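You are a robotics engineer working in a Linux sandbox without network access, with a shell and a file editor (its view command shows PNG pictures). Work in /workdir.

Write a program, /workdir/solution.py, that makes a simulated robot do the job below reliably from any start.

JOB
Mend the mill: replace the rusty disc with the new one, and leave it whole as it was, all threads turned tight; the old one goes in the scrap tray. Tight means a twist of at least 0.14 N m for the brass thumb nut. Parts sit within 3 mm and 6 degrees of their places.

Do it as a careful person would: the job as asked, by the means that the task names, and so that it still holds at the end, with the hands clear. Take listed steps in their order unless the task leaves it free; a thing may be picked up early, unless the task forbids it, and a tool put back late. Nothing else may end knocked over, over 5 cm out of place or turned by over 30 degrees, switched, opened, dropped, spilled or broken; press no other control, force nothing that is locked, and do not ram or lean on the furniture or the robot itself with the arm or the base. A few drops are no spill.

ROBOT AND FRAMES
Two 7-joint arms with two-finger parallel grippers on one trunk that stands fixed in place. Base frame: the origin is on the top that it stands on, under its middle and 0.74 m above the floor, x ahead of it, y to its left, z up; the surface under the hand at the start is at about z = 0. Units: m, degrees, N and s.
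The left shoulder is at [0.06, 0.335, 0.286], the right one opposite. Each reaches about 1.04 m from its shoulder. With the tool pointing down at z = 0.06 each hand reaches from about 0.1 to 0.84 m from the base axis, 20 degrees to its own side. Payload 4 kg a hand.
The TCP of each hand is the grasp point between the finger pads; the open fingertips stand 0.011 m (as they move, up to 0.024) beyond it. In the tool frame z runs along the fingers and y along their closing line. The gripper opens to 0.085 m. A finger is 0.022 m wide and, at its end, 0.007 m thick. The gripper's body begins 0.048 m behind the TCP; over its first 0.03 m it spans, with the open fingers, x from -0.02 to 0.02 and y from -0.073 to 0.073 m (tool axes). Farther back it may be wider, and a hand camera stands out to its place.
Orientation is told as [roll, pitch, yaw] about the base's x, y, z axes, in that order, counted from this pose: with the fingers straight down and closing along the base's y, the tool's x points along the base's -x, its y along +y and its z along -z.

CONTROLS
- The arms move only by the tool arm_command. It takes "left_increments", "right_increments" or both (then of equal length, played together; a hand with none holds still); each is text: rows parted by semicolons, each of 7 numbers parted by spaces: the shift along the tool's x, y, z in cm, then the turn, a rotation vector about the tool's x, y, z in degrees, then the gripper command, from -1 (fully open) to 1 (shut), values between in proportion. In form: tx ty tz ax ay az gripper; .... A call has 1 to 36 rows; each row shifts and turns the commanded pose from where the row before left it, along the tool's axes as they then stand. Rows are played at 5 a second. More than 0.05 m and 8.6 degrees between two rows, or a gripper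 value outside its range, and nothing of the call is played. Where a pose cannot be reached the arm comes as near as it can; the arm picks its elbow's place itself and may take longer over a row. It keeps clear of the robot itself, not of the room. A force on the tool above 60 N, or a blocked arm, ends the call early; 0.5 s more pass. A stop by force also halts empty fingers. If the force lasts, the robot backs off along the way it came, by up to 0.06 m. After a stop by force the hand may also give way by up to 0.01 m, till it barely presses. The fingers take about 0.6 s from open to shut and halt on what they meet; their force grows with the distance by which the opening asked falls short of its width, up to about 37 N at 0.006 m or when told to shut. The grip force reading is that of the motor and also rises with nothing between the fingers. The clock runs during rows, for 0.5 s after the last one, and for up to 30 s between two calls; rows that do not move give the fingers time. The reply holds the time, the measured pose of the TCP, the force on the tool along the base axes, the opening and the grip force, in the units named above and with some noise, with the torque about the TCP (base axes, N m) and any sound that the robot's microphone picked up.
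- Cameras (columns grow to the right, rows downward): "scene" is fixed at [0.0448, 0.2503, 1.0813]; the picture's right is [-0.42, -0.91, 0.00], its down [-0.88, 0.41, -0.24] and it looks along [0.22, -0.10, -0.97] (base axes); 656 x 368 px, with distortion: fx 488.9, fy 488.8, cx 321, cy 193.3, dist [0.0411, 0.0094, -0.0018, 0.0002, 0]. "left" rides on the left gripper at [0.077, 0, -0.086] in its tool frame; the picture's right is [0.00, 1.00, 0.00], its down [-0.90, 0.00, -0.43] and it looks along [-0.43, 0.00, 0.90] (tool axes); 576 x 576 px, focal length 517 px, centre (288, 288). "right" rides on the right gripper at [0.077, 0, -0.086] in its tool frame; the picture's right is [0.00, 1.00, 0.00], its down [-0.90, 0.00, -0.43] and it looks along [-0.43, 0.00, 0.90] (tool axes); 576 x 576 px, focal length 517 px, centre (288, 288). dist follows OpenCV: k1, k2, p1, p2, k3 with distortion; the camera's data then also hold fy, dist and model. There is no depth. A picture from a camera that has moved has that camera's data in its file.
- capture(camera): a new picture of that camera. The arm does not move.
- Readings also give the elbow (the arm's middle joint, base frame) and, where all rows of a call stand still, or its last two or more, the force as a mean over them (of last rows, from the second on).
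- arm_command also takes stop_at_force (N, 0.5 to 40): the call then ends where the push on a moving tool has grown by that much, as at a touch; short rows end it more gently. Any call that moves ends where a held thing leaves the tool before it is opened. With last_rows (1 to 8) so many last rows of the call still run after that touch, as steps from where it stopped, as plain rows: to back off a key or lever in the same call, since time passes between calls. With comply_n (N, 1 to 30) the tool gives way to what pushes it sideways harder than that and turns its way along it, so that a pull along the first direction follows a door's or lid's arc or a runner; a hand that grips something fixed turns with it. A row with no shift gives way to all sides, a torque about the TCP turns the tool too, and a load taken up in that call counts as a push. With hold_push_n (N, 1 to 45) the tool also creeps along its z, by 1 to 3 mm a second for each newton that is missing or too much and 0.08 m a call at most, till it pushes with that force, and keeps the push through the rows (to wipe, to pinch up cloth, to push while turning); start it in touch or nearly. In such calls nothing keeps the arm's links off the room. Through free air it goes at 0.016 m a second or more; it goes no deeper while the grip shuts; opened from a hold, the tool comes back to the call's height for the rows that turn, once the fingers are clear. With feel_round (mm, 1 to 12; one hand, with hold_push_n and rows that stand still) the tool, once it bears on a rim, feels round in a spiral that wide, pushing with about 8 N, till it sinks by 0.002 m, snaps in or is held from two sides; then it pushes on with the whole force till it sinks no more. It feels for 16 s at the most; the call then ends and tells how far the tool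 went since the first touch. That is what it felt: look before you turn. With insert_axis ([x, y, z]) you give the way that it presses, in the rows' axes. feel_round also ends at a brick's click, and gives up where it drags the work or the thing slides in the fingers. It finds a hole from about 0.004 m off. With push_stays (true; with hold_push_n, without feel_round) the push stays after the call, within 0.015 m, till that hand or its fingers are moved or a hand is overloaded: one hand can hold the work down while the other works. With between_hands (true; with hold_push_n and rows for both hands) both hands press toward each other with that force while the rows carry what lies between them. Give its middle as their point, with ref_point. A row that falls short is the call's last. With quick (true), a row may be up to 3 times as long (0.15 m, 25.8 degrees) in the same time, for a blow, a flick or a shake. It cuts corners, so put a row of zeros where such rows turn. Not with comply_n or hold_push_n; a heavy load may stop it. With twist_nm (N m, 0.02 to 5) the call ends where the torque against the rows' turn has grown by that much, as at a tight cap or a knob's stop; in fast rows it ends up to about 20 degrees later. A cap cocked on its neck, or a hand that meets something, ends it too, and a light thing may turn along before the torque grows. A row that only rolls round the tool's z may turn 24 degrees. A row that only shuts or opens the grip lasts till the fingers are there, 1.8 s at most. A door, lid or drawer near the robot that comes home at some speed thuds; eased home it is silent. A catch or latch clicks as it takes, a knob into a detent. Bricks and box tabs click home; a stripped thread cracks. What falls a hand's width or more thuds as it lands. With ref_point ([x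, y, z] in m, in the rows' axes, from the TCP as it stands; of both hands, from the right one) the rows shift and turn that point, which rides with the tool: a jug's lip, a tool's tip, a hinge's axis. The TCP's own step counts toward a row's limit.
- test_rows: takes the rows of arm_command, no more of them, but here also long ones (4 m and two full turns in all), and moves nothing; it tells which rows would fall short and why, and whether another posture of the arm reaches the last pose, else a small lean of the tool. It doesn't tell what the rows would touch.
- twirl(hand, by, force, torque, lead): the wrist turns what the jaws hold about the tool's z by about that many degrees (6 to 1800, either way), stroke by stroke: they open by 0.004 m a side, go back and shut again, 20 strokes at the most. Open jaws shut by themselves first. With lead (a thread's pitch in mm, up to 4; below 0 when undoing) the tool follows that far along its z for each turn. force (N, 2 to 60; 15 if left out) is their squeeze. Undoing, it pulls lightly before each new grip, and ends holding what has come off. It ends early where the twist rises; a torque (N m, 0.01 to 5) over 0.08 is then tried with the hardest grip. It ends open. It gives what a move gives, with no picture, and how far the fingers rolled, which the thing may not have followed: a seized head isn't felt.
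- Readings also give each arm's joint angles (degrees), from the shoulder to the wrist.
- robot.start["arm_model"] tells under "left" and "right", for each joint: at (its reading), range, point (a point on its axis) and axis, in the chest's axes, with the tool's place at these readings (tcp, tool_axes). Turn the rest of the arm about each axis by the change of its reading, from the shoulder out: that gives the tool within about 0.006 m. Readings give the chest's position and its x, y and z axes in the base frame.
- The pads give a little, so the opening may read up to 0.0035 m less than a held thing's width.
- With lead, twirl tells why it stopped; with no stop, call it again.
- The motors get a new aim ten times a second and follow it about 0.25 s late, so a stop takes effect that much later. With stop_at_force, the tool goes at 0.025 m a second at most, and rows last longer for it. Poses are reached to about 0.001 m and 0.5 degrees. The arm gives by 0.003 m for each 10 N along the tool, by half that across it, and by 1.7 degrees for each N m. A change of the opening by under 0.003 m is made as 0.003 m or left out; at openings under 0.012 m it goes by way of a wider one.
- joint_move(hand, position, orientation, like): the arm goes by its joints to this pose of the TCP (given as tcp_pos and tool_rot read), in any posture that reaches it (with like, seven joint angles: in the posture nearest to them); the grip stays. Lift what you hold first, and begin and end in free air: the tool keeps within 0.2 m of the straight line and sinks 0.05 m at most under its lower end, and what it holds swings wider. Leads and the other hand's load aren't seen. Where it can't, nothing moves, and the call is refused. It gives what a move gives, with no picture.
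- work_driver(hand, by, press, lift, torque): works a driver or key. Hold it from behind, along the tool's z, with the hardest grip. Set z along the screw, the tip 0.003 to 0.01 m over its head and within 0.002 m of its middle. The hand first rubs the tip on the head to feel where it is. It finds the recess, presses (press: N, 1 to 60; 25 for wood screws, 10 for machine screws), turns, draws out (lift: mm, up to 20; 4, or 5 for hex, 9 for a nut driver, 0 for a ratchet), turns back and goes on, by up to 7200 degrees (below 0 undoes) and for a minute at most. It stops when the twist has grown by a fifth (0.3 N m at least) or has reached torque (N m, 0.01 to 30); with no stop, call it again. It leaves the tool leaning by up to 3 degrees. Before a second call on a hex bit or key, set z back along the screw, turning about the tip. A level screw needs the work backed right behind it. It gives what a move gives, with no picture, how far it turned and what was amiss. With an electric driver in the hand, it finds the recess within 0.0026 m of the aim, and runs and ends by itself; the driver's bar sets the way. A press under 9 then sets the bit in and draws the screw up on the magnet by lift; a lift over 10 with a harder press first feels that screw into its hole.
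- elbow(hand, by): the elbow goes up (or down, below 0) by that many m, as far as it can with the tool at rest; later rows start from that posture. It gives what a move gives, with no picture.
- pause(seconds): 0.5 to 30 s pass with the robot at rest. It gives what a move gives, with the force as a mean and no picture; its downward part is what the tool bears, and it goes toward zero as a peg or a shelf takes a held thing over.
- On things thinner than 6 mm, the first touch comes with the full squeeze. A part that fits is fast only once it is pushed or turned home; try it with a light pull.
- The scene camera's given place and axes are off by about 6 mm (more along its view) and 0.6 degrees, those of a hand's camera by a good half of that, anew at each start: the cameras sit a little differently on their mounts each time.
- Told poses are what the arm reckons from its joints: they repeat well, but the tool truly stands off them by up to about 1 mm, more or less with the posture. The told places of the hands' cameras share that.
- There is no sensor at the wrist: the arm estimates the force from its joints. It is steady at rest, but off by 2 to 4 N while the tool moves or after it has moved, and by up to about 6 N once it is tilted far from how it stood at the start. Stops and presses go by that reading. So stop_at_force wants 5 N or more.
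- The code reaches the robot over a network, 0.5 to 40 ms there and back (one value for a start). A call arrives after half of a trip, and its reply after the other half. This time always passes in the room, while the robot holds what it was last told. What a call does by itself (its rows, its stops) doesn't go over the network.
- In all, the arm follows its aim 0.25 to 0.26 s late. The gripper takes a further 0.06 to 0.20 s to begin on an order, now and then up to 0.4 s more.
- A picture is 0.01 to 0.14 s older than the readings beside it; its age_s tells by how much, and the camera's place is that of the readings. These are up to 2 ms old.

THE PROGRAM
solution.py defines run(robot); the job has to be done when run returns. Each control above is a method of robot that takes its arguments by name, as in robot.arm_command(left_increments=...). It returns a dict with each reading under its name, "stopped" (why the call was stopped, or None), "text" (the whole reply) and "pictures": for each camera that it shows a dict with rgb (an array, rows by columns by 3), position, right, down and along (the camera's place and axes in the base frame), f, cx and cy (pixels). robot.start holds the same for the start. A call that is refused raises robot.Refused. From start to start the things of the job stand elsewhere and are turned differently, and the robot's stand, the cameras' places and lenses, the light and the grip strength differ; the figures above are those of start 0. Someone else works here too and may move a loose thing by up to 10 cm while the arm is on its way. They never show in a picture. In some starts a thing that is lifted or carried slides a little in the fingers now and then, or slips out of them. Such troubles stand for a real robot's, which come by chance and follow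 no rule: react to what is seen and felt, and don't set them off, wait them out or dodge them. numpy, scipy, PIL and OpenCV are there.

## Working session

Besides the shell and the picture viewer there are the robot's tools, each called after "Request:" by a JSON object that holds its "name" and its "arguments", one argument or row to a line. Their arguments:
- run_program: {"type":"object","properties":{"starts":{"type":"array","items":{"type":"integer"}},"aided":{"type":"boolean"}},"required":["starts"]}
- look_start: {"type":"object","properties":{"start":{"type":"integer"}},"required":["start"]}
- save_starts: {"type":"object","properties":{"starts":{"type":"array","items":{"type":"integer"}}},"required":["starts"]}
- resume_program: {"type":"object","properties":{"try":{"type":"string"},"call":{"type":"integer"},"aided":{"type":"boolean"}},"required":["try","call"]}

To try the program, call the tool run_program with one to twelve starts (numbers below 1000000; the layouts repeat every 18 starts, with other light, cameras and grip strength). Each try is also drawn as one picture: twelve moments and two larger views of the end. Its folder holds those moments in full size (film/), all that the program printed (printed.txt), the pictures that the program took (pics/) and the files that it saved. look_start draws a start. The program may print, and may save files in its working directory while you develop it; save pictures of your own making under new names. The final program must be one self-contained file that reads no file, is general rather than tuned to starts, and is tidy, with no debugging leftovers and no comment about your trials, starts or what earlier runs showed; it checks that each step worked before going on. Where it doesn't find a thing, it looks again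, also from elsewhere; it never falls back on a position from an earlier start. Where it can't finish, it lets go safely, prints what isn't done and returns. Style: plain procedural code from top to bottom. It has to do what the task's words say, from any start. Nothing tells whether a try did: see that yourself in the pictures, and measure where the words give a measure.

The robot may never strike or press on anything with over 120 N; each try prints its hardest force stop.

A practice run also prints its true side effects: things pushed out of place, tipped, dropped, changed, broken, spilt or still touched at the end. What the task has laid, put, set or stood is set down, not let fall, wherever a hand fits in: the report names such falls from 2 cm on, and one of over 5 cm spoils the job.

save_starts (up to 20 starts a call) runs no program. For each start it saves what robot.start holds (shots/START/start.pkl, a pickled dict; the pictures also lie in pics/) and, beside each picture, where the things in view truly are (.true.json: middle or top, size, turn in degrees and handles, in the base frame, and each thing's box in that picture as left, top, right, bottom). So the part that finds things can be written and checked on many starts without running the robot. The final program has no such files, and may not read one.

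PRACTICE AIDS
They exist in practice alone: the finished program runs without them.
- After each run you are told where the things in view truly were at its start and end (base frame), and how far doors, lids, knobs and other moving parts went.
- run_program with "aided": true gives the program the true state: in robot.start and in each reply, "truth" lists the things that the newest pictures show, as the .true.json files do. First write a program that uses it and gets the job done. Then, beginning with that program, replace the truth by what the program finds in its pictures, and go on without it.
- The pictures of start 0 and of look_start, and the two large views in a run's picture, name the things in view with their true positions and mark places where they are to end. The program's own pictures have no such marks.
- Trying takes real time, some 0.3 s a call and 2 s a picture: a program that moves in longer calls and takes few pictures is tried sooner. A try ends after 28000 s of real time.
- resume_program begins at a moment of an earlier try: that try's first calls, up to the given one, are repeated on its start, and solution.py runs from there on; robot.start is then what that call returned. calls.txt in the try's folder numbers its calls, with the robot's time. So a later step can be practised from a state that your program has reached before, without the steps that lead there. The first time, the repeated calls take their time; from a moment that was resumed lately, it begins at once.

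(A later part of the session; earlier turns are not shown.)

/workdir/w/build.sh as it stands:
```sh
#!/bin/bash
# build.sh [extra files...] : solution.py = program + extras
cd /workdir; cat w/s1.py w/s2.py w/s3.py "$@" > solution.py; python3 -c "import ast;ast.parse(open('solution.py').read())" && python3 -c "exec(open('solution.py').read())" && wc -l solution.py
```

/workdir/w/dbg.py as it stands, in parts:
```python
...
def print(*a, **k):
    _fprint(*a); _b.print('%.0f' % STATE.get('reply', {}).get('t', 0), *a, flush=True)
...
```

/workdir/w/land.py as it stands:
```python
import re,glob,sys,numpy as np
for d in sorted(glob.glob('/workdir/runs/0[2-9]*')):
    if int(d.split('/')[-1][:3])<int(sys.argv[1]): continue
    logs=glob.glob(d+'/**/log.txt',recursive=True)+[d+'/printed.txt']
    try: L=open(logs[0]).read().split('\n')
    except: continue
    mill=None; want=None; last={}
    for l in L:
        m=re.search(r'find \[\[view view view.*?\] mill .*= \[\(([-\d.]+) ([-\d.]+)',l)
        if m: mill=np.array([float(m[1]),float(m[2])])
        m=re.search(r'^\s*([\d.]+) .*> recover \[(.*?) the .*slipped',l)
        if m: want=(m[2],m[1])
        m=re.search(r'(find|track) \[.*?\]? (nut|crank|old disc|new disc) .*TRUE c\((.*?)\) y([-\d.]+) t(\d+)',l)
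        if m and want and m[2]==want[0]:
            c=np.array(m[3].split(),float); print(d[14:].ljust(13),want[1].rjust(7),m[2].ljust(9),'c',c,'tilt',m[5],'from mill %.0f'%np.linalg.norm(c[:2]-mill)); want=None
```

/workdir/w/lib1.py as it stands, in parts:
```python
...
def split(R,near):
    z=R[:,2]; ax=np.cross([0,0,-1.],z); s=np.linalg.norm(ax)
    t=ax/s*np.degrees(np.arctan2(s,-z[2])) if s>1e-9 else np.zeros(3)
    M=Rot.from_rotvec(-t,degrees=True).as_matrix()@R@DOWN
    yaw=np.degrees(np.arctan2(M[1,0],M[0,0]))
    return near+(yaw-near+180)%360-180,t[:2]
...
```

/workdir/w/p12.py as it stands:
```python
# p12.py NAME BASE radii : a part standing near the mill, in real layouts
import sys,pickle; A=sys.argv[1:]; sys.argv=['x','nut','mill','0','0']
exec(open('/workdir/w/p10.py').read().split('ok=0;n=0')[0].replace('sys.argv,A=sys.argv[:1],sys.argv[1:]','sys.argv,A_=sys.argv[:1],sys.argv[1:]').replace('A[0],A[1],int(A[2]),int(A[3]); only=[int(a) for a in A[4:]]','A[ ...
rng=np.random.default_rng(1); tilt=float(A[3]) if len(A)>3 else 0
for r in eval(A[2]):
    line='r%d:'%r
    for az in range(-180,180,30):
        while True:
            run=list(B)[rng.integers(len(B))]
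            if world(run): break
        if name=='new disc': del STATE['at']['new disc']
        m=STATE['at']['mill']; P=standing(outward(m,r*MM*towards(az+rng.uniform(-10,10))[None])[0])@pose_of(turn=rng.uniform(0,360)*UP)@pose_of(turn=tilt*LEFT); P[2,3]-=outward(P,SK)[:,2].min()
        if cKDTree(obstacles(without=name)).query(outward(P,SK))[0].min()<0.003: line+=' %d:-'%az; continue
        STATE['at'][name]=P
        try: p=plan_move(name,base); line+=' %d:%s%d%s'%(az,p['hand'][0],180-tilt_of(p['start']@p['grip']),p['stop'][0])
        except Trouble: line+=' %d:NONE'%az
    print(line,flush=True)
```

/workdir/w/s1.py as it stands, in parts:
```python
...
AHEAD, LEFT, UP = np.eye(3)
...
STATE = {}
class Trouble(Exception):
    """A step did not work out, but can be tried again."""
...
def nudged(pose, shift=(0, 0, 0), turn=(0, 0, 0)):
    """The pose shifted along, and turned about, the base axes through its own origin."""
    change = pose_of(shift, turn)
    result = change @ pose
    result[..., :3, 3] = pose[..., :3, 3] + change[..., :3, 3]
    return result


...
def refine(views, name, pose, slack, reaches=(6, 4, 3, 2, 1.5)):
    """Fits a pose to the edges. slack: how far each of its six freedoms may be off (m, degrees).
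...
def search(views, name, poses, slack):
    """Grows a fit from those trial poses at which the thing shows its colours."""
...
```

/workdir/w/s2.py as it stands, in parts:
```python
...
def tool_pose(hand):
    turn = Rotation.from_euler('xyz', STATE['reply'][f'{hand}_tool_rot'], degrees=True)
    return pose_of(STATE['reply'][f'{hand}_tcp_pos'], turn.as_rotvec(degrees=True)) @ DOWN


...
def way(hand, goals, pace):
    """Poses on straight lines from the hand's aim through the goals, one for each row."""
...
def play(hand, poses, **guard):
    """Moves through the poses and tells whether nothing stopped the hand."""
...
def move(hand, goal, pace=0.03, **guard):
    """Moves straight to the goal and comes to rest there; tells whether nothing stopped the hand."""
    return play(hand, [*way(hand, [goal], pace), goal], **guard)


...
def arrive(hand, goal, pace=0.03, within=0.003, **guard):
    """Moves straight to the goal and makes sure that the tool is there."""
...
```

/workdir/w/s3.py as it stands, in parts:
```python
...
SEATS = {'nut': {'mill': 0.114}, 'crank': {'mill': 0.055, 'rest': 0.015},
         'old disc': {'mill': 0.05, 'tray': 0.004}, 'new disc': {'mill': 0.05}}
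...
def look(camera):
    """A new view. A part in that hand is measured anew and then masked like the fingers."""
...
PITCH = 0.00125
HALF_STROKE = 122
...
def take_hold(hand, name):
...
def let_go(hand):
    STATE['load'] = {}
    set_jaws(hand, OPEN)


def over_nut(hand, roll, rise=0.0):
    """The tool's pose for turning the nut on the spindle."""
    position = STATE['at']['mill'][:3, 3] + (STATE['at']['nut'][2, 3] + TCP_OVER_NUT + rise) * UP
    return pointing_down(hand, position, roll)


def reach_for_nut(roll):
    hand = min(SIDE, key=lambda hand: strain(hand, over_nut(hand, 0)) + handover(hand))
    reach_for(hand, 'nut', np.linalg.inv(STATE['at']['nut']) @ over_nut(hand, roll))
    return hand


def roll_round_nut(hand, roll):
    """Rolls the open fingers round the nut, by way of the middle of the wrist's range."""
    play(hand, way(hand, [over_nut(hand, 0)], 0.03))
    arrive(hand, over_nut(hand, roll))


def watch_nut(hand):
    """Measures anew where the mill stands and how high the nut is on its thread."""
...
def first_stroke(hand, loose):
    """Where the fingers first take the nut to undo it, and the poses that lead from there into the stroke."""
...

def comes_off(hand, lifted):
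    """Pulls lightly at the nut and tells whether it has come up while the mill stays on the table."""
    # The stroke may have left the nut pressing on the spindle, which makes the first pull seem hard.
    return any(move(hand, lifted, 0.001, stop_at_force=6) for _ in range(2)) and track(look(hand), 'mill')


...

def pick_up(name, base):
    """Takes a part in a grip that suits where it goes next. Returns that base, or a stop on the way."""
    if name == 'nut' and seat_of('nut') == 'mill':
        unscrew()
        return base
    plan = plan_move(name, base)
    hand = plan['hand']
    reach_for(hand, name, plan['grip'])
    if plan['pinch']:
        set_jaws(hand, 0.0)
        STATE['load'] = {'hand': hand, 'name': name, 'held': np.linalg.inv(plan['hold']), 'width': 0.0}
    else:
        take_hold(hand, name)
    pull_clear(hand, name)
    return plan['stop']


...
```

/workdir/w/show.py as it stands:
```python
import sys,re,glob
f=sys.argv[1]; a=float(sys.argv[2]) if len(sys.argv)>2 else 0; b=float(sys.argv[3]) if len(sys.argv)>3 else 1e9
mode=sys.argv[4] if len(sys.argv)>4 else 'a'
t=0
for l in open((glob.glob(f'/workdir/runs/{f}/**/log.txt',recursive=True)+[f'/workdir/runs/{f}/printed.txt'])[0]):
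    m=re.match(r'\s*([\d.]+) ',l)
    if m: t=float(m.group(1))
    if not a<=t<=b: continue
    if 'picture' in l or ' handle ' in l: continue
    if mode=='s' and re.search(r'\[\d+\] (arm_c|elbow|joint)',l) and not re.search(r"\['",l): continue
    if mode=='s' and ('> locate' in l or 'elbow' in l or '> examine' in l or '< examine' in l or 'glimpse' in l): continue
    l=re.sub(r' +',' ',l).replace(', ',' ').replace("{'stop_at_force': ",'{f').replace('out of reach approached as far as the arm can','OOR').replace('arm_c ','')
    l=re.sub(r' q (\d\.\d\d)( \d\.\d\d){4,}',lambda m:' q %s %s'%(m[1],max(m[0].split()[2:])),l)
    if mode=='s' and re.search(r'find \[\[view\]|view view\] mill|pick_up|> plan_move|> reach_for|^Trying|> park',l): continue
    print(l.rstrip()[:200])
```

```bash
cd /workdir && python3 w/show.py 047_start2004 350 520 a | cut -c1-230
```

```text
 352.5 [24] joint l 1 [237.3 176.1 223.4] [0.1 0.1 16.1] F [0.1 0.1 -2.2] Tz -0.08 w 0.0847 q [43 -3 2 127 0 56 122] e [43 352 706]
 354.2 [25] l 1 [237.3 176.1 223.4] [0.2 0.1 16.1] F [0.0 0.1 -2.1] Tz -0.1 w 0.042 q [43 -3 2 127 0 56 122] e [43 352 706]
 355.1 [26] l 2 {f10} [237.3 176.0 223.4] [0.2 0.1 16.1] F [0.1 0.1 -2.0] Tz -0.1 w 0.042 q [43 -3 2 127 0 56 122] e [43 352 706]
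 355.1 - track [view mill 0.45] = True (237.1 176.8 0.0 y-86.2 t0.0) q 0.96 TRUE c(239 222 59) y-86.0 t0 z[0.0 0.118]
 355.1 - track [view nut 0.25] = True (236.9 176.8 114.1 y-119.5 t0.4) q 0.83 TRUE c(237 177 123) y-53.0 t0 z[0.114 0.132]
 359.3 [28] l 18 {f10} [236.6 176.7 142.9] [0.2 0.1 16.1] F [0.1 0.6 1.6] Tz -0.01 w 0.042 q [42 6 2 136 0 37 123] e [98 302 703]
 359.3 - track [view nut 0.25] = True (236.9 176.9 114.3 y-119.5 t0.4) q 0.61 s0.63 TRUE c(237 177 123) y-53.0 t0 z[0.114 0.132]
 360.6 [30] l 2 {f10} [236.7 176.6 143.0] [0.1 0.1 16.1] F [0.2 0.6 1.7] Tz -0.02 w 0.042 q [42 6 2 136 0 37 123] e [98 302 703]
 360.6 - track [view mill 0.45] = True (237.1 177.0 0.0 y-86.2 t0.0) q 0.85 TRUE c(239 222 59) y-86.0 t0 z[0.0 0.118]
 360.6 - track [view nut 0.25] = True (238.0 177.6 112.8 y-86.2 t0.0) q 0.60 s0.84 TRUE c(237 177 123) y-53.0 t0 z[0.114 0.132]
 362.1 [32] l 2 [236.6 176.6 141.8] [0.2 0.1 16.1] F [-0.2 1.1 0.7] Tz 0.0 w 0.042 q [42 6 2 137 0 36 123] e [98 302 703]
 363.2 [33] l 1 [236.8 176.3 141.9] [0.2 0.1 16.1] F [-0.7 -0.3 0.4] Tz -0.02 w 0.0296 q [42 6 2 136 0 36 123] e [99 301 704]
 364.2 [34] l 32 {'twist_nm': 0.1} [237.4 177.0 141.9] [0.1 0.1 22.9] F [1.2 2.9 0.7] Tz -0.09 w 0.0293 q [42 6 2 137 0 36 117] e [97 302 704] ['stopped in row 3 (left hand): the torque grew by the am
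 365.3 [35] l 1 [237.1 176.5 141.9] [0.1 0.1 22.9] F [-0.8 1.9 0.0] Tz -0.08 w 0.0423 q [43 6 2 137 0 36 117] e [98 301 704]
 368.6 [36] l 14 [236.7 176.4 141.6] [0.1 -0.1 138.3] F [-1.2 0.1 -1.0] Tz 0.06 w 0.0423 q [52 6 13 137 -2 36 4] e [93 294 704]
 372.4 [37] l 16 [236.8 176.3 141.8] [0.0 0.0 16.1] F [-0.5 1.2 -0.2] Tz -0.03 w 0.0423 q [41 6 0 137 0 36 123] e [99 303 704]
 372.4 - track [view mill 0.45] = True (237.1 177.2 0.0 y-86.2 t0.0) q 0.89 TRUE c(237 222 59) y-84.0 t0 z[0.0 0.118]
 372.4 - track [view nut 0.25] = True (238.0 177.6 112.7 y-86.2 t0.0) q 0.61 s0.87 TRUE c(237 177 123) y-53.0 t0 z[0.114 0.132]
 375.7 [39] l 12 [236.3 176.9 141.3] [0.0 -0.1 106.3] F [0.5 0.5 0.2] Tz -0.11 w 0.0423 q [49 6 9 137 -1 36 35] e [94 297 703]
 376.8 [40] l 1 [237.4 176.7 141.5] [0.0 -0.1 106.4] F [1.4 2.9 0.5] Tz -0.11 w 0.0296 q [48 6 9 137 -1 36 35] e [94 297 703]
 379.6 [41] l 11 [237.2 176.8 141.2] [0.0 -0.1 16.2] F [-0.3 1.0 0.1] Tz -0.08 w 0.0296 q [41 6 0 137 0 36 123] e [98 303 704]
 385.6 [42] l 32 {'twist_nm': 0.1} [237.3 176.8 142.2] [0.2 -0.1 -163.4] F [-1.1 0.0 -0.6] Tz 0.0 w 0.0296 q [61 6 22 137 -4 36 -51] e [87 292 703] ['stopped in row 24 (left hand): the torque grew by 
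 386.5 [43] l 1 [237.3 176.8 142.2] [0.2 -0.1 -163.4] F [-1.1 0.0 -0.5] Tz -0.03 w 0.0415 q [61 6 22 137 -4 36 -51] e [87 292 703]
 388.5 [44] l 7 [237.1 177.4 142.2] [0.0 -0.1 137.8] F [-0.8 0.9 -1.6] Tz -0.07 w 0.0415 q [53 6 14 137 -2 36 5] e [92 296 703]
 392.2 [45] l 16 [237.0 177.7 142.0] [-0.1 0.0 15.6] F [-1.2 0.4 -0.4] Tz -0.06 w 0.0415 q [43 6 3 137 0 36 124] e [97 303 704]
 392.2 - track [view mill 0.45] = True (237.0 177.2 0.0 y-86.2 t0.0) q 0.90 TRUE c(237 222 59) y-84.0 t0 z[0.0 0.118]
 392.2 - track [view nut 0.25] = True (237.7 177.5 113.2 y-86.2 t0.0) q 0.56 s0.86 TRUE c(237 177 123) y36.0 t0 z[0.114 0.132]
 395.6 [47] l 12 [237.2 177.4 142.3] [0.0 0.0 105.9] F [-0.3 1.4 -1.3] Tz -0.03 w 0.0415 q [50 6 10 137 -1 36 36] e [93 298 704]
 396.5 [48] l 1 [237.2 177.4 142.3] [0.0 0.0 105.9] F [-0.3 1.5 -1.3] Tz -0.03 w 0.0296 q [50 6 10 137 -1 36 36] e [94 298 704]
 399.2 [49] l 11 [237.4 177.0 142.1] [-0.1 0.1 15.8] F [1.6 -2.0 -0.4] Tz -0.07 w 0.0296 q [38 6 -2 137 0 36 123] e [100 305 704]
 400.3 [50] l 32 {'twist_nm': 0.1} [237.2 176.9 142.1] [-0.1 0.1 27.1] F [-0.3 -1.7 -1.0] Tz 0.03 w 0.0296 q [39 6 -1 137 0 36 112] e [100 305 704] ['stopped in row 3 (left hand): the torque grew by t
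 401.4 [51] l 1 [237.1 176.9 142.0] [0.0 0.1 27.4] F [-0.6 0.4 -1.3] Tz 0.04 w 0.0415 q [39 6 -1 137 0 36 112] e [100 305 704]
 404.8 [52] l 14 [237.2 177.4 142.0] [0.1 0.1 138.4] F [-1.0 0.6 -0.4] Tz -0.05 w 0.0415 q [48 6 9 137 -1 36 3] e [93 299 703]
 408.5 [53] l 16 [236.7 177.1 142.0] [-0.2 0.2 16.3] F [-0.6 1.4 -0.7] Tz 0.0 w 0.0415 q [37 6 -3 137 0 36 123] e [99 306 704]
 408.5 - track [view mill 0.45] = True (236.3 176.9 0.0 y-86.2 t0.0) q 0.88 TRUE c(237 222 59) y-85.0 t0 z[0.0 0.118]
 408.5 - track [view nut 0.25] = True (236.9 177.3 112.9 y-86.2 t0.0) q 0.62 s0.78 TRUE c(236 176 123) y-43.0 t0 z[0.114 0.132]
 411.8 [55] l 12 [236.2 177.2 142.4] [0.3 0.2 106.1] F [-0.6 0.6 -1.0] Tz -0.05 w 0.0415 q [45 6 5 137 -1 36 35] e [96 302 704]
 413.2 [56] l 1 [236.2 177.2 142.5] [0.3 0.2 106.1] F [-0.6 0.6 -1.0] Tz -0.04 w 0.0299 q [45 6 5 137 -1 36 35] e [96 302 704]
 415.9 [57] l 11 [237.0 176.6 142.2] [0.0 0.0 15.8] F [-0.9 -1.3 -1.6] Tz 0.09 w 0.0299 q [33 6 -7 136 1 36 121] e [102 307 704]
 417.0 [58] l 32 {'twist_nm': 0.1} [236.9 176.5 142.1] [0.1 0.1 27.0] F [-0.8 -0.8 -1.3] Tz -0.02 w 0.0299 q [34 6 -6 136 1 36 110] e [103 307 704] ['stopped in row 3 (left hand): the torque grew by t
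 417.9 [59] l 1 [236.8 176.6 142.0] [0.1 0.1 27.0] F [-0.8 1.0 -1.4] Tz 0.01 w 0.042 q [34 6 -6 136 1 36 110] e [103 307 704]
 421.2 [60] l 14 [235.9 176.9 141.5] [0.1 -0.1 138.1] F [-0.8 0.9 -0.2] Tz -0.02 w 0.042 q [44 6 4 137 -1 36 2] e [96 301 703]
 424.9 [61] l 16 [235.9 177.0 141.5] [-0.1 0.1 16.1] F [0.1 0.8 -1.8] Tz -0.04 w 0.042 q [29 6 -12 136 2 36 120] e [105 310 703]
 424.9 - track [view mill 0.45] = True (235.5 176.6 0.0 y-86.2 t0.0) q 0.90 TRUE c(237 221 59) y-85.0 t0 z[0.0 0.118]
 424.9 - track [view nut 0.25] = True (236.0 177.1 113.0 y-86.2 t0.0) q 0.62 s0.74 TRUE c(236 176 123) y-122.0 t0 z[0.114 0.132]
 428.3 [63] l 12 [235.3 176.9 141.8] [-0.2 0.1 105.8] F [-0.6 0.6 -0.4] Tz 0.07 w 0.042 q [42 6 1 137 0 36 33] e [97 304 704]
 429.4 [64] l 1 [235.5 176.9 141.9] [-0.2 0.1 105.8] F [-0.4 0.6 -0.2] Tz 0.05 w 0.0293 q [42 6 1 137 0 36 33] e [97 304 704]
 432.1 [65] l 11 [236.1 175.8 141.7] [-0.2 0.2 15.6] F [-0.4 -1.1 -0.3] Tz -0.08 w 0.0293 q [30 6 -11 136 1 36 121] e [105 309 704]
 434.9 [66] l 32 {'twist_nm': 0.1} [234.7 176.3 141.6] [0.0 0.2 98.0] F [-0.9 0.7 -1.2] Tz -0.05 w 0.0293 q [38 6 -3 137 0 36 40] e [99 306 703] ['stopped in row 12 (left hand): the torque grew by the
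 435.9 [67] l 1 [234.7 176.3 141.6] [0.0 0.2 98.0] F [-0.9 0.6 -1.2] Tz -0.06 w 0.0423 q [38 6 -3 137 0 36 40] e [99 306 703]
 437.4 [68] l 5 [235.7 176.8 142.1] [0.2 0.0 137.6] F [-1.4 -0.1 -1.1] Tz -0.04 w 0.0423 q [41 6 1 137 0 36 2] e [97 304 704]
 441.1 [69] l 16 [235.1 176.9 141.9] [0.2 0.0 15.7] F [-0.8 0.5 -1.6] Tz -0.04 w 0.0423 q [26 7 -15 136 3 36 119] e [107 312 703]
 441.1 - track [view mill 0.45] = True (234.6 176.0 0.0 y-86.2 t0.0) q 0.91 TRUE c(236 221 59) y-86.0 t0 z[0.0 0.118]
 441.1 - track [view nut 0.25] = True (235.4 176.4 112.7 y-86.2 t0.0) q 0.51 s0.83 TRUE c(235 175 123) y-129.0 t0 z[0.114 0.132]
 444.4 [71] l 12 [234.9 176.6 142.0] [0.2 -0.2 105.3] F [-0.6 1.1 -0.7] Tz 0.01 w 0.0423 q [35 6 -5 136 1 36 32] e [101 307 703]
 445.5 [72] l 1 [234.6 176.5 142.0] [0.3 -0.2 105.2] F [-2.2 0.1 -0.8] Tz 0.02 w 0.0296 q [35 6 -5 136 1 36 32] e [101 307 703]
 448.2 [73] l 11 [235.6 175.6 141.7] [0.0 -0.2 15.1] F [1.4 1.9 0.1] Tz 0.01 w 0.0296 q [29 6 -13 136 2 36 120] e [104 311 704]
 449.5 [74] l 32 {'twist_nm': 0.1} [235.9 175.9 141.6] [0.1 -0.2 32.3] F [-0.7 1.4 -0.6] Tz -0.29 w 0.0296 q [30 6 -11 136 2 36 103] e [105 309 703] ['stopped in row 4 (left hand): the torque grew by 
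 450.4 [75] l 1 [235.8 176.0 141.5] [0.1 -0.2 32.3] F [-1.4 1.5 -0.9] Tz -0.25 w 0.042 q [30 6 -11 136 2 36 103] e [105 309 703]
 453.5 [76] l 13 [234.5 175.7 141.7] [-0.2 -0.2 137.7] F [-0.3 0.7 -1.5] Tz -0.14 w 0.042 q [41 6 0 137 0 36 0] e [99 302 704]
 457.2 [77] l 16 [234.2 175.8 141.4] [0.1 0.0 15.5] F [-0.1 1.6 -1.1] Tz -0.19 w 0.042 q [25 7 -17 136 3 36 119] e [107 314 703]
 457.2 - track [view mill 0.45] = True (234.4 175.6 0.0 y-86.2 t0.0) q 0.92 TRUE c(236 221 59) y-86.0 t0 z[0.0 0.118]
 457.2 - track [view nut 0.25] = True (235.0 176.0 112.4 y-86.2 t0.0) q 0.55 s0.81 TRUE c(235 175 122) y158.0 t0 z[0.113 0.131]
 460.6 [79] l 12 [234.5 175.2 141.4] [-0.1 -0.1 105.4] F [-0.1 0.6 -1.1] Tz -0.07 w 0.042 q [35 6 -6 137 1 36 31] e [102 307 704]
 461.5 [80] l 1 [234.5 175.1 141.4] [-0.2 -0.1 105.3] F [0.3 1.2 -1.0] Tz -0.07 w 0.0296 q [35 6 -6 137 1 36 31] e [102 307 704]
 464.2 [81] l 11 [234.6 175.2 141.1] [-0.2 -0.1 15.3] F [0.5 1.9 -0.1] Tz -0.09 w 0.0296 q [27 7 -14 136 3 36 120] e [106 312 704]
 472.3 [82] l 32 {'twist_nm': 0.1} [234.8 175.2 142.1] [-0.2 -0.1 -100.7] F [-1.0 -0.3 -0.5] Tz -0.13 w 0.0296 q [50 6 10 137 -2 36 -117] e [94 297 704]
 473.7 [83] l 10 {f6} [234.7 175.2 143.8] [-0.1 -0.2 -100.8] F [0.0 -1.6 -4.1] Tz -0.09 w 0.0296 q [50 5 10 137 -2 37 -117] e [91 300 704] ['stopped in row 5 (left hand): the force on the tool changed
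 475.1 [84] l 9 {f6} [234.5 175.3 144.0] [-0.1 -0.2 -100.8] F [-0.5 -1.4 -3.7] Tz -0.07 w 0.0296 q [50 5 10 137 -2 37 -117] e [91 300 704] ['stopped in row 4 (left hand): the force on the tool changed
 476.0 [85] l 2 [234.0 174.4 143.4] [-0.1 0.2 -100.3] F [-0.9 -2.3 0.5] Tz -0.1 w 0.0296 q [51 6 10 137 -1 37 -119] e [92 298 703]
 477.6 [86] l 1 [234.9 175.7 141.2] [-0.1 0.2 -100.3] F [-0.7 0.0 -0.8] Tz -0.07 w 0.0415 q [51 6 10 137 -1 36 -118] e [94 296 703]
 481.2 [87] l 15 [234.2 175.8 141.2] [-0.3 -0.1 137.5] F [-0.9 1.1 -0.8] Tz 0.03 w 0.0415 q [36 6 -5 137 1 36 0] e [102 306 704]
 484.9 [88] l 16 [234.4 175.5 141.4] [0.1 -0.4 15.5] F [-0.2 0.2 -0.7] Tz -0.17 w 0.0415 q [20 7 -23 136 5 36 116] e [110 316 702]
 484.9 - track [view mill 0.45] = True (231.9 171.9 0.0 y-86.2 t0.0) q 0.14 s0.93 TRUE c(235 217 59) y-87.0 t0 z[0.0 0.118]
 484.9 - track [view nut 0.25] = True (231.9 171.9 113.7 y-86.2 t0.0) q 0.66 s0.68 TRUE c(232 172 123) y-49.0 t0 z[0.114 0.132]
 486.6 [90] l 2 [232.0 171.7 141.3] [0.1 -0.4 14.6] F [0.5 2.6 -0.9] Tz -0.23 w 0.0415 q [21 7 -23 136 5 36 115] e [111 316 703]
 487.5 [91] l 1 [232.0 171.1 142.3] [0.0 -0.5 14.6] F [-0.4 -1.3 -1.0] Tz -0.21 w 0.0299 q [21 7 -23 136 5 36 116] e [109 316 703]
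 494.9 [92] l 32 {'twist_nm': 0.1} [232.4 172.0 142.7] [0.1 0.2 -101.5] F [2.4 0.9 -1.0] Tz -0.1 w 0.0299 q [46 6 4 137 0 36 -120] e [95 301 704]
 497.4 [93] l 10 {f6} [231.8 172.2 151.3] [0.0 0.1 -101.7] F [-0.7 0.9 -2.4] Tz -0.17 w 0.0299 q [46 4 4 136 0 39 -120] e [88 308 704]
 497.4 - measure_load [view nut] = None (232.0 171.1 121.6 y157.0 t0.6) held(-1.1 0.4 29.7 y-78.7 t179.5) q 0.63 0.78 TRUE c(232 172 132) y-166.0 t0 z[0.123 0.141]
 497.4 - track [view mill] = True (233.2 171.6 0.0 y-86.2 t0.0) q 0.94 TRUE c(235 217 59) y-87.0 t0 z[0.0 0.118]
 497.4 < unscrew = left 5.4s
 497.4 < pick_up = table 5.4s
 497.4 > locate [table]
 497.4 > set_down [table]
 499.8 [95] l 5 {f10} [231.5 171.8 170.8] [0.0 0.1 -101.7] F [-1.0 1.9 -2.8] Tz -0.2 w 0.0299 q [46 2 4 134 0 44 -120] e [74 323 705]
 501.0 [96] joint l 1 [231.8 171.9 171.4] [0.0 0.2 -101.7] F [-1.6 1.3 -3.3] Tz -0.13 w 0.0299 q [46 1 4 133 0 44 -120] e [74 323 705]
 501.0 - measure_load [view nut] = None (232.0 171.1 141.6 y157.0 t0.9) held(-0.8 0.3 29.8 y-78.7 t179.3) q 0.91 TRUE c(232 172 152) y-166.0 t0 z[0.143 0.161]
 509.6 [98] l 33 {f10} [231.3 172.3 331.3] [0.0 0.1 -101.7] F [0.0 0.7 -2.8] Tz -0.19 w 0.0299 q [41 -10 0 111 0 79 -120] e [7 384 700]
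 514.3 [99] joint l 1 [448.4 264.2 332.0] [-0.3 -0.1 -150.2] F [-1.6 -0.3 -1.7] Tz -0.1 w 0.0299 q [10 11 0 88 0 79 -39] e [145 320 697]
 519.1 [100] joint l 1 [541.0 539.9 331.3] [-0.4 -0.5 161.5] F [-0.1 -0.3 -1.7] Tz -0.03 w 0.0299 q [-23 30 0 61 0 88 41] e [252 418 650]
 519.1 - measure_load [view nut] = None (539.4 540.2 301.9 y60.2 t0.2) held(-1.3 0.4 29.4 y-78.7 t179.3) q 0.91 TRUE c(540 540 312) y98.0 t1 z[0.303 0.321]
```

```bash
cd /workdir && python3 - <<'E'
s=open('w/s3.py').read()
a=s.index("def comes_off("); b=s.index("def pick_up(")
new='''def pull_at_nut(hand, lifted):
    """Pulls lightly at the nut and tells how far it has come up."""
    before = tool_pose(hand)[2, 3]
    move(hand, lifted, 0.001, stop_at_force=6)
    return tool_pose(hand)[2, 3] - before


def mill_stands(hand):
    """Whether the mill is seen to stand on the table, and not to hang from the nut."""
    pose, quality = refine([look(hand)], 'mill', STATE['at']['mill'], [0.005] * 3 + [0] * 3)
    return quality > 0.6 and pose[2, 3] < 0.0015


def unscrew():
    """Turns the nut off the spindle, stroke by stroke. Returns the hand that then holds it."""
    hand, in_thread = reach_for_nut(-HALF_STROKE), False
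    for stroke in range(18):
        height = watch_nut(hand)
        rise = PITCH * 2 * HALF_STROKE / 360
        near_end = height + rise > SEATS['nut']['mill'] - 0.002 or stroke > 8
        start, *stops = [over_nut(hand, -HALF_STROKE)] if in_thread else first_stroke(hand, near_end)
        middle, turned = over_nut(hand, 0, rise / 2), over_nut(hand, HALF_STROKE - 50, rise)
        back, pulled, lifted = (over_nut(hand, HALF_STROKE, rise + pull) for pull in (0, 0.0018, 0.009))
        stops += [middle, turned, pulled, back] if near_end else [middle, back]
        arrive(hand, start, within=0.0015)
        take_hold(hand, 'nut')
        if not play(hand, way(hand, stops, 0.001)):
            raise Trouble('the nut does not turn')
        came_up = pull_at_nut(hand, lifted) if near_end else 0.0
        if came_up > 0.004 and mill_stands(hand):
            return hand
        in_thread = came_up < 0.001
        move(hand, back, 0.002)
        let_go(hand)
        STATE['at']['nut'] = nudged(STATE['at']['mill'], min(height + rise, SEATS['nut']['mill']) * UP)
        roll_round_nut(hand, -HALF_STROKE)
    raise Trouble('the nut does not come off')


'''
s=s[:a]+new+s[b:]
open('w/s3.py','w').write(s)
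E
cat > w/lifts.py <<'E'
import re,glob,sys
# every guarded pull at the nut in the logs: force before, rise, row of the stop, force after
for f in sorted(glob.glob('/workdir/runs/0[3-9]*/log.txt')):
    if f.split('/')[-2]<sys.argv[1]: continue
    L=[l for l in open(f) if re.search(r'\] (arm_c|joint)|unscrew',l)]; out=[]; ins=False
    for p,l,n in zip(L,L[1:],L[2:]):
        if '> unscrew' in l: ins=True
        if '< unscrew' in l or 'recover' in l: ins=False
        if ins and "'stop_at_force': 6" in l and 'arm_c' in p:
            g=lambda s:(float(re.search(r'\[[-\d.]+, [-\d.]+, ([-\d.]+)\] \[',s)[1]),float(re.search(r'F \[[-\d.]+, [-\d.]+, ([-\d.]+)\]',s)[1]))
            a,b=g(p),g(l); m=re.search(r'in row (\d+)',l)
            out.append('%+.1f/%.1f%s%s'%(a[1],b[0]-a[0],'@'+m[1] if m else '','*' if '< unscrew' in n else ''))
    if out: print(f.split('/')[-2],*out)
E
python3 w/lifts.py 033
```

```text
034_start12 +0.2/0.2@4 +0.1/0.8@5 -1.7/0.4@5 -1.4/9.3*
034_start15 -0.2/0.0@4 +2.1/0.0@4 -0.4/8.9*
034_start16 +1.8/0.0@4 +2.1/0.1@3 -1.1/8.8*
034_start17 -1.4/0.0@3 -0.5/0.0@4 -0.9/8.5*
035_start101 -0.6/0.0@4 +1.2/8.1*
035_start202 -0.5/0.0@5 +1.8/8.5*
035_start22 -2.6/-0.1@6 -1.6/8.9*
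035_start303 +0.1/0.0@3 +0.4/-0.1@4 -1.9/9.0*
035_start404 +1.5/0.0@4 -0.8/0.7@6 +0.4/0.0@4 -0.3/9.0*
035_start505 -0.9/0.2@4 -0.3/8.4*
035_start606 +3.6/0.2@5 +0.5/0.0@3 +0.7/8.6*
035_start707 -1.2/0.0@4 +0.4/8.2*
035_start808 -3.2/0.0@3 -0.5/8.5*
035_start909 -0.1/0.0@4 -1.5/0.0@4 -1.1/8.6*
036_start1111 +0.7/0.0@4 +0.0/9.1*
036_start1212 -1.2/0.0@3 -3.1/8.7*
036_start404 +0.5/0.0@4 -1.6/1.4@7 +0.5/8.2*
036_start808 -1.8/0.0@4 -1.6/-0.1@4 -1.2/8.8*
037_start0 -3.1/0.4@6 -2.0/9.1*
037_start1 +1.0/0.0@4 +2.6/8.8*
037_start2 +1.5/1.1@6 +1.7/-0.1@4 +2.0/8.8*
037_start3 -0.2/0.0@4 +0.0/0.0@4 +3.1/8.7*
037_start5 -1.0/0.0@3 -1.5/9.2*
037_start6 -1.2/0.0@4 -1.3/0.1@4 -1.6/9.4*
038_start1 -0.3/0.4@5 -0.5/-0.1@4 +0.0/9.6*
038_start2 +2.0/0.0@4 +2.0/0.0@4 +2.9/7.4*
038_start3 +0.3/0.0@4 -1.1/0.0@4 -0.4/8.7*
038_start6 -0.9/0.0@4 -1.8/9.3*
043_start0 -1.0/0.0@4 +0.2/0.2@4 +0.6/8.6* -0.4/9.7*
043_start13 -0.8/0.5@5 +1.4/8.7*
043_start4 +1.4/0.1@6 +0.3/8.6*
043_start5 -1.5/0.0@3 +1.6/8.5*
043_start7 -2.8/0.0@3 -0.8/0.0@4 -2.7/9.3*
043_start9 +0.7/0.0@3 +0.9/8.7*
045_start2002 +3.9/0.1@6 -0.6/0.6@7 -0.2/8.2* -0.1/9.3*
045_start2003 +0.3/0.2@4 -0.1/0.0@4 -1.0/8.6*
045_start2004 -0.8/0.0@3 +2.9/5.7@9 -0.6/-0.1@4 -1.1/8.4*
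045_start2005 -0.6/-0.1@4 -0.1/0.5@6 +0.3/8.6*
045_start2006 +1.3/0.0@3 +2.3/0.0@4 +0.7/8.8*
045_start2007 -2.2/0.0@3 +1.3/9.0*
045_start2008 -1.0/-0.2@3 +1.4/8.3*
045_start2009 +2.6/0.0@3 +1.6/8.7*
045_start2010 +0.1/2.0@4 +2.9/0.0@4 -1.3/9.4*
045_start2011 -0.9/0.0@4 -1.3/8.9*
045_start2012 -1.5/0.0@4 -0.4/0.0@4 -3.9/9.1*
045_start2013 +0.1/0.0@4 -0.2/8.6*
047_start2004 -0.5/1.7@5 -4.1/0.2@4 -1.0/8.6*
```

```bash
cd /workdir && (timeout 560 python3 w/p12.py nut mill "[60,75,90,105,120]" 0 > /tmp/p12a.txt 2>&1 &) ; timeout 560 python3 w/p12.py nut mill "[75,90,105,120]" 180; cat /tmp/p12a.txt; python3 w/land.py 030 2>&1 | tail -50
```

```text
r75: -180:NONE -150:- -120:NONE -90:r59t -60:NONE -30:- 0:NONE 30:l37t 60:l37t 90:- 120:NONE 150:NONE
r90: -180:NONE -150:- -120:NONE -90:NONE -60:NONE -30:- 0:r37t 30:r37t 60:NONE 90:- 120:l22t 150:l37t
r105: -180:NONE -150:- -120:l37t -90:NONE -60:l22t -30:- 0:r52t 30:r22t 60:l22t 90:- 120:l15t 150:l22t
r120: -180:NONE -150:NONE -120:r60t -90:NONE -60:l22t -30:r15t 0:l37t 30:l15t 60:r22t 90:r22t 120:l15t 150:l22t
r60: -180:NONE -150:NONE -120:NONE -90:r59m -60:NONE -30:NONE 0:NONE 30:NONE 60:NONE 90:NONE 120:NONE 150:NONE
r75: -180:NONE -150:- -120:NONE -90:NONE -60:NONE -30:- 0:l30m 30:r45m 60:NONE 90:- 120:l30m 150:l37m
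r90: -180:NONE -150:- -120:l37m -90:l37m -60:l22m -30:- 0:l22m 30:l22m 60:l22m 90:- 120:l22m 150:l22m
r105: -180:NONE -150:- -120:NONE -90:NONE -60:l15m -30:- 0:l15m 30:l15m 60:l15m 90:- 120:l15m 150:l22m
r120: -180:NONE -150:NONE -120:l30m -90:l22m -60:l22m -30:l22m 0:l7m 30:l7m 60:l7m 90:l7m 120:l7m 150:l15m
035_start404    359.3 crank     c [302. 180.  86.] tilt 56 from mill 16
035_start808    622.4 nut       c [195.  74.  15.] tilt 90 from mill 189
035_start909    404.0 old disc  c [322. 161.  75.] tilt 0 from mill 0
035_start909    470.5 old disc  c [322. 161.  75.] tilt 0 from mill 0
036_start404    329.8 crank     c [284. 138. 130.] tilt 39 from mill 37
037_start0      339.3 crank     c [390. 340.  33.] tilt 42 from mill 167
037_start0      586.8 old disc  c [333.  99.  27.] tilt 2 from mill 150
037_start0      756.8 new disc  c [375.  37.  23.] tilt 133 from mill 225
037_start0     1278.8 crank     c [279. 239.  85.] tilt 58 from mill 18
037_start1      370.5 crank     c [348. 304.  30.] tilt 51 from mill 166
037_start1      453.8 crank     c [335. 313.  30.] tilt 51 from mill 173
037_start1      541.0 crank     c [320. 320.  30.] tilt 51 from mill 180
037_start1      848.5 old disc  c [331. 142.  75.] tilt 0 from mill 1
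037_start1     1128.1 new disc  c [380.  27.  25.] tilt 0 from mill 125
037_start2      320.8 crank     c [394. 320.  19.] tilt 138 from mill 178
037_start2      949.0 crank     c [466. 164.  33.] tilt 42 from mill 169
037_start2     1165.3 old disc  c [ 390. -114.   39.] tilt 13 from mill 301
037_start2     1330.6 new disc  c [297. 170.  75.] tilt 0 from mill 2
037_start3      326.3 crank     c [395. 236. 106.] tilt 97 from mill 66
037_start5      333.4 crank     c [409. 234.  30.] tilt 61 from mill 190
037_start5      636.3 old disc  c [399.  23.  22.] tilt 134 from mill 210
037_start5      910.0 new disc  c [236. 156.  75.] tilt 0 from mill 0
037_start5      998.5 crank     c [232. 144.  98.] tilt 3 from mill 13
037_start6      339.8 crank     c [358. 341.  19.] tilt 127 from mill 206
038_start1      402.0 crank     c [400. 302.  33.] tilt 42 from mill 177
038_start1      596.6 old disc  c [430. -47.  25.] tilt 131 from mill 215
038_start1      888.8 old disc  c [454. -23.  25.] tilt 131 from mill 209
038_start2      349.3 crank     c [429. 140.  30.] tilt 51 from mill 127
038_start2      697.1 old disc  c [349.  75.  25.] tilt 0 from mill 99
038_start2      785.0 old disc  c [349.  74.  25.] tilt 0 from mill 100
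038_start6      388.1 crank     c [330. 323.  19.] tilt 127 from mill 174
041_start6      496.7 crank     c [321. 313.  19.] tilt 127 from mill 161
043_start0      265.4 nut       c [265. 231. 123.] tilt 0 from mill 0
043_start0      710.6 nut       c [246. 114.   9.] tilt 0 from mill 118
043_start13     245.2 nut       c [260. 155.  68.] tilt 90 from mill 24
043_start4      250.5 nut       c [516. -12.  70.] tilt 134 from mill 29
043_start4      526.8 crank     c [381. 203.  19.] tilt 134 from mill 226
043_start4      742.8 crank     c [ 326. -156.   30.] tilt 51 from mill 233
043_start4     1184.0 nut       c [ 620. -181.    9.] tilt 180 from mill 224
043_start4     1270.5 nut       c [ 619. -182.    9.] tilt 180 from mill 224
043_start4     1724.3 nut       c [ 664. -180.    9.] tilt 0 from mill 251
043_start5      254.3 nut       c [249. 126.  62.] tilt 180 from mill 33
043_start7      243.2 nut       c [286. 170.   9.] tilt 0 from mill 113
043_start7      641.5 nut       c [290. 186.  14.] tilt 159 from mill 96
043_start9      247.1 nut       c [345. 143.  70.] tilt 121 from mill 27
043_start9     1004.1 nut       c [523. 379. 231.] tilt 0 from mill 295
045_start2002   237.2 nut       c [497.  -5. 123.] tilt 0 from mill 2
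045_start2002   633.9 nut       c [ 622. -179.    9.] tilt 0 from mill 212
045_start2010   610.6 new disc  c [198. -95.  25.] tilt 0 from mill 277
045_start2012   483.2 new disc  c [278. -46.  25.] tilt 0 from mill 216
```

```bash
cd /workdir && w/build.sh w/dbg.py
```

```text
1659 solution.py
```

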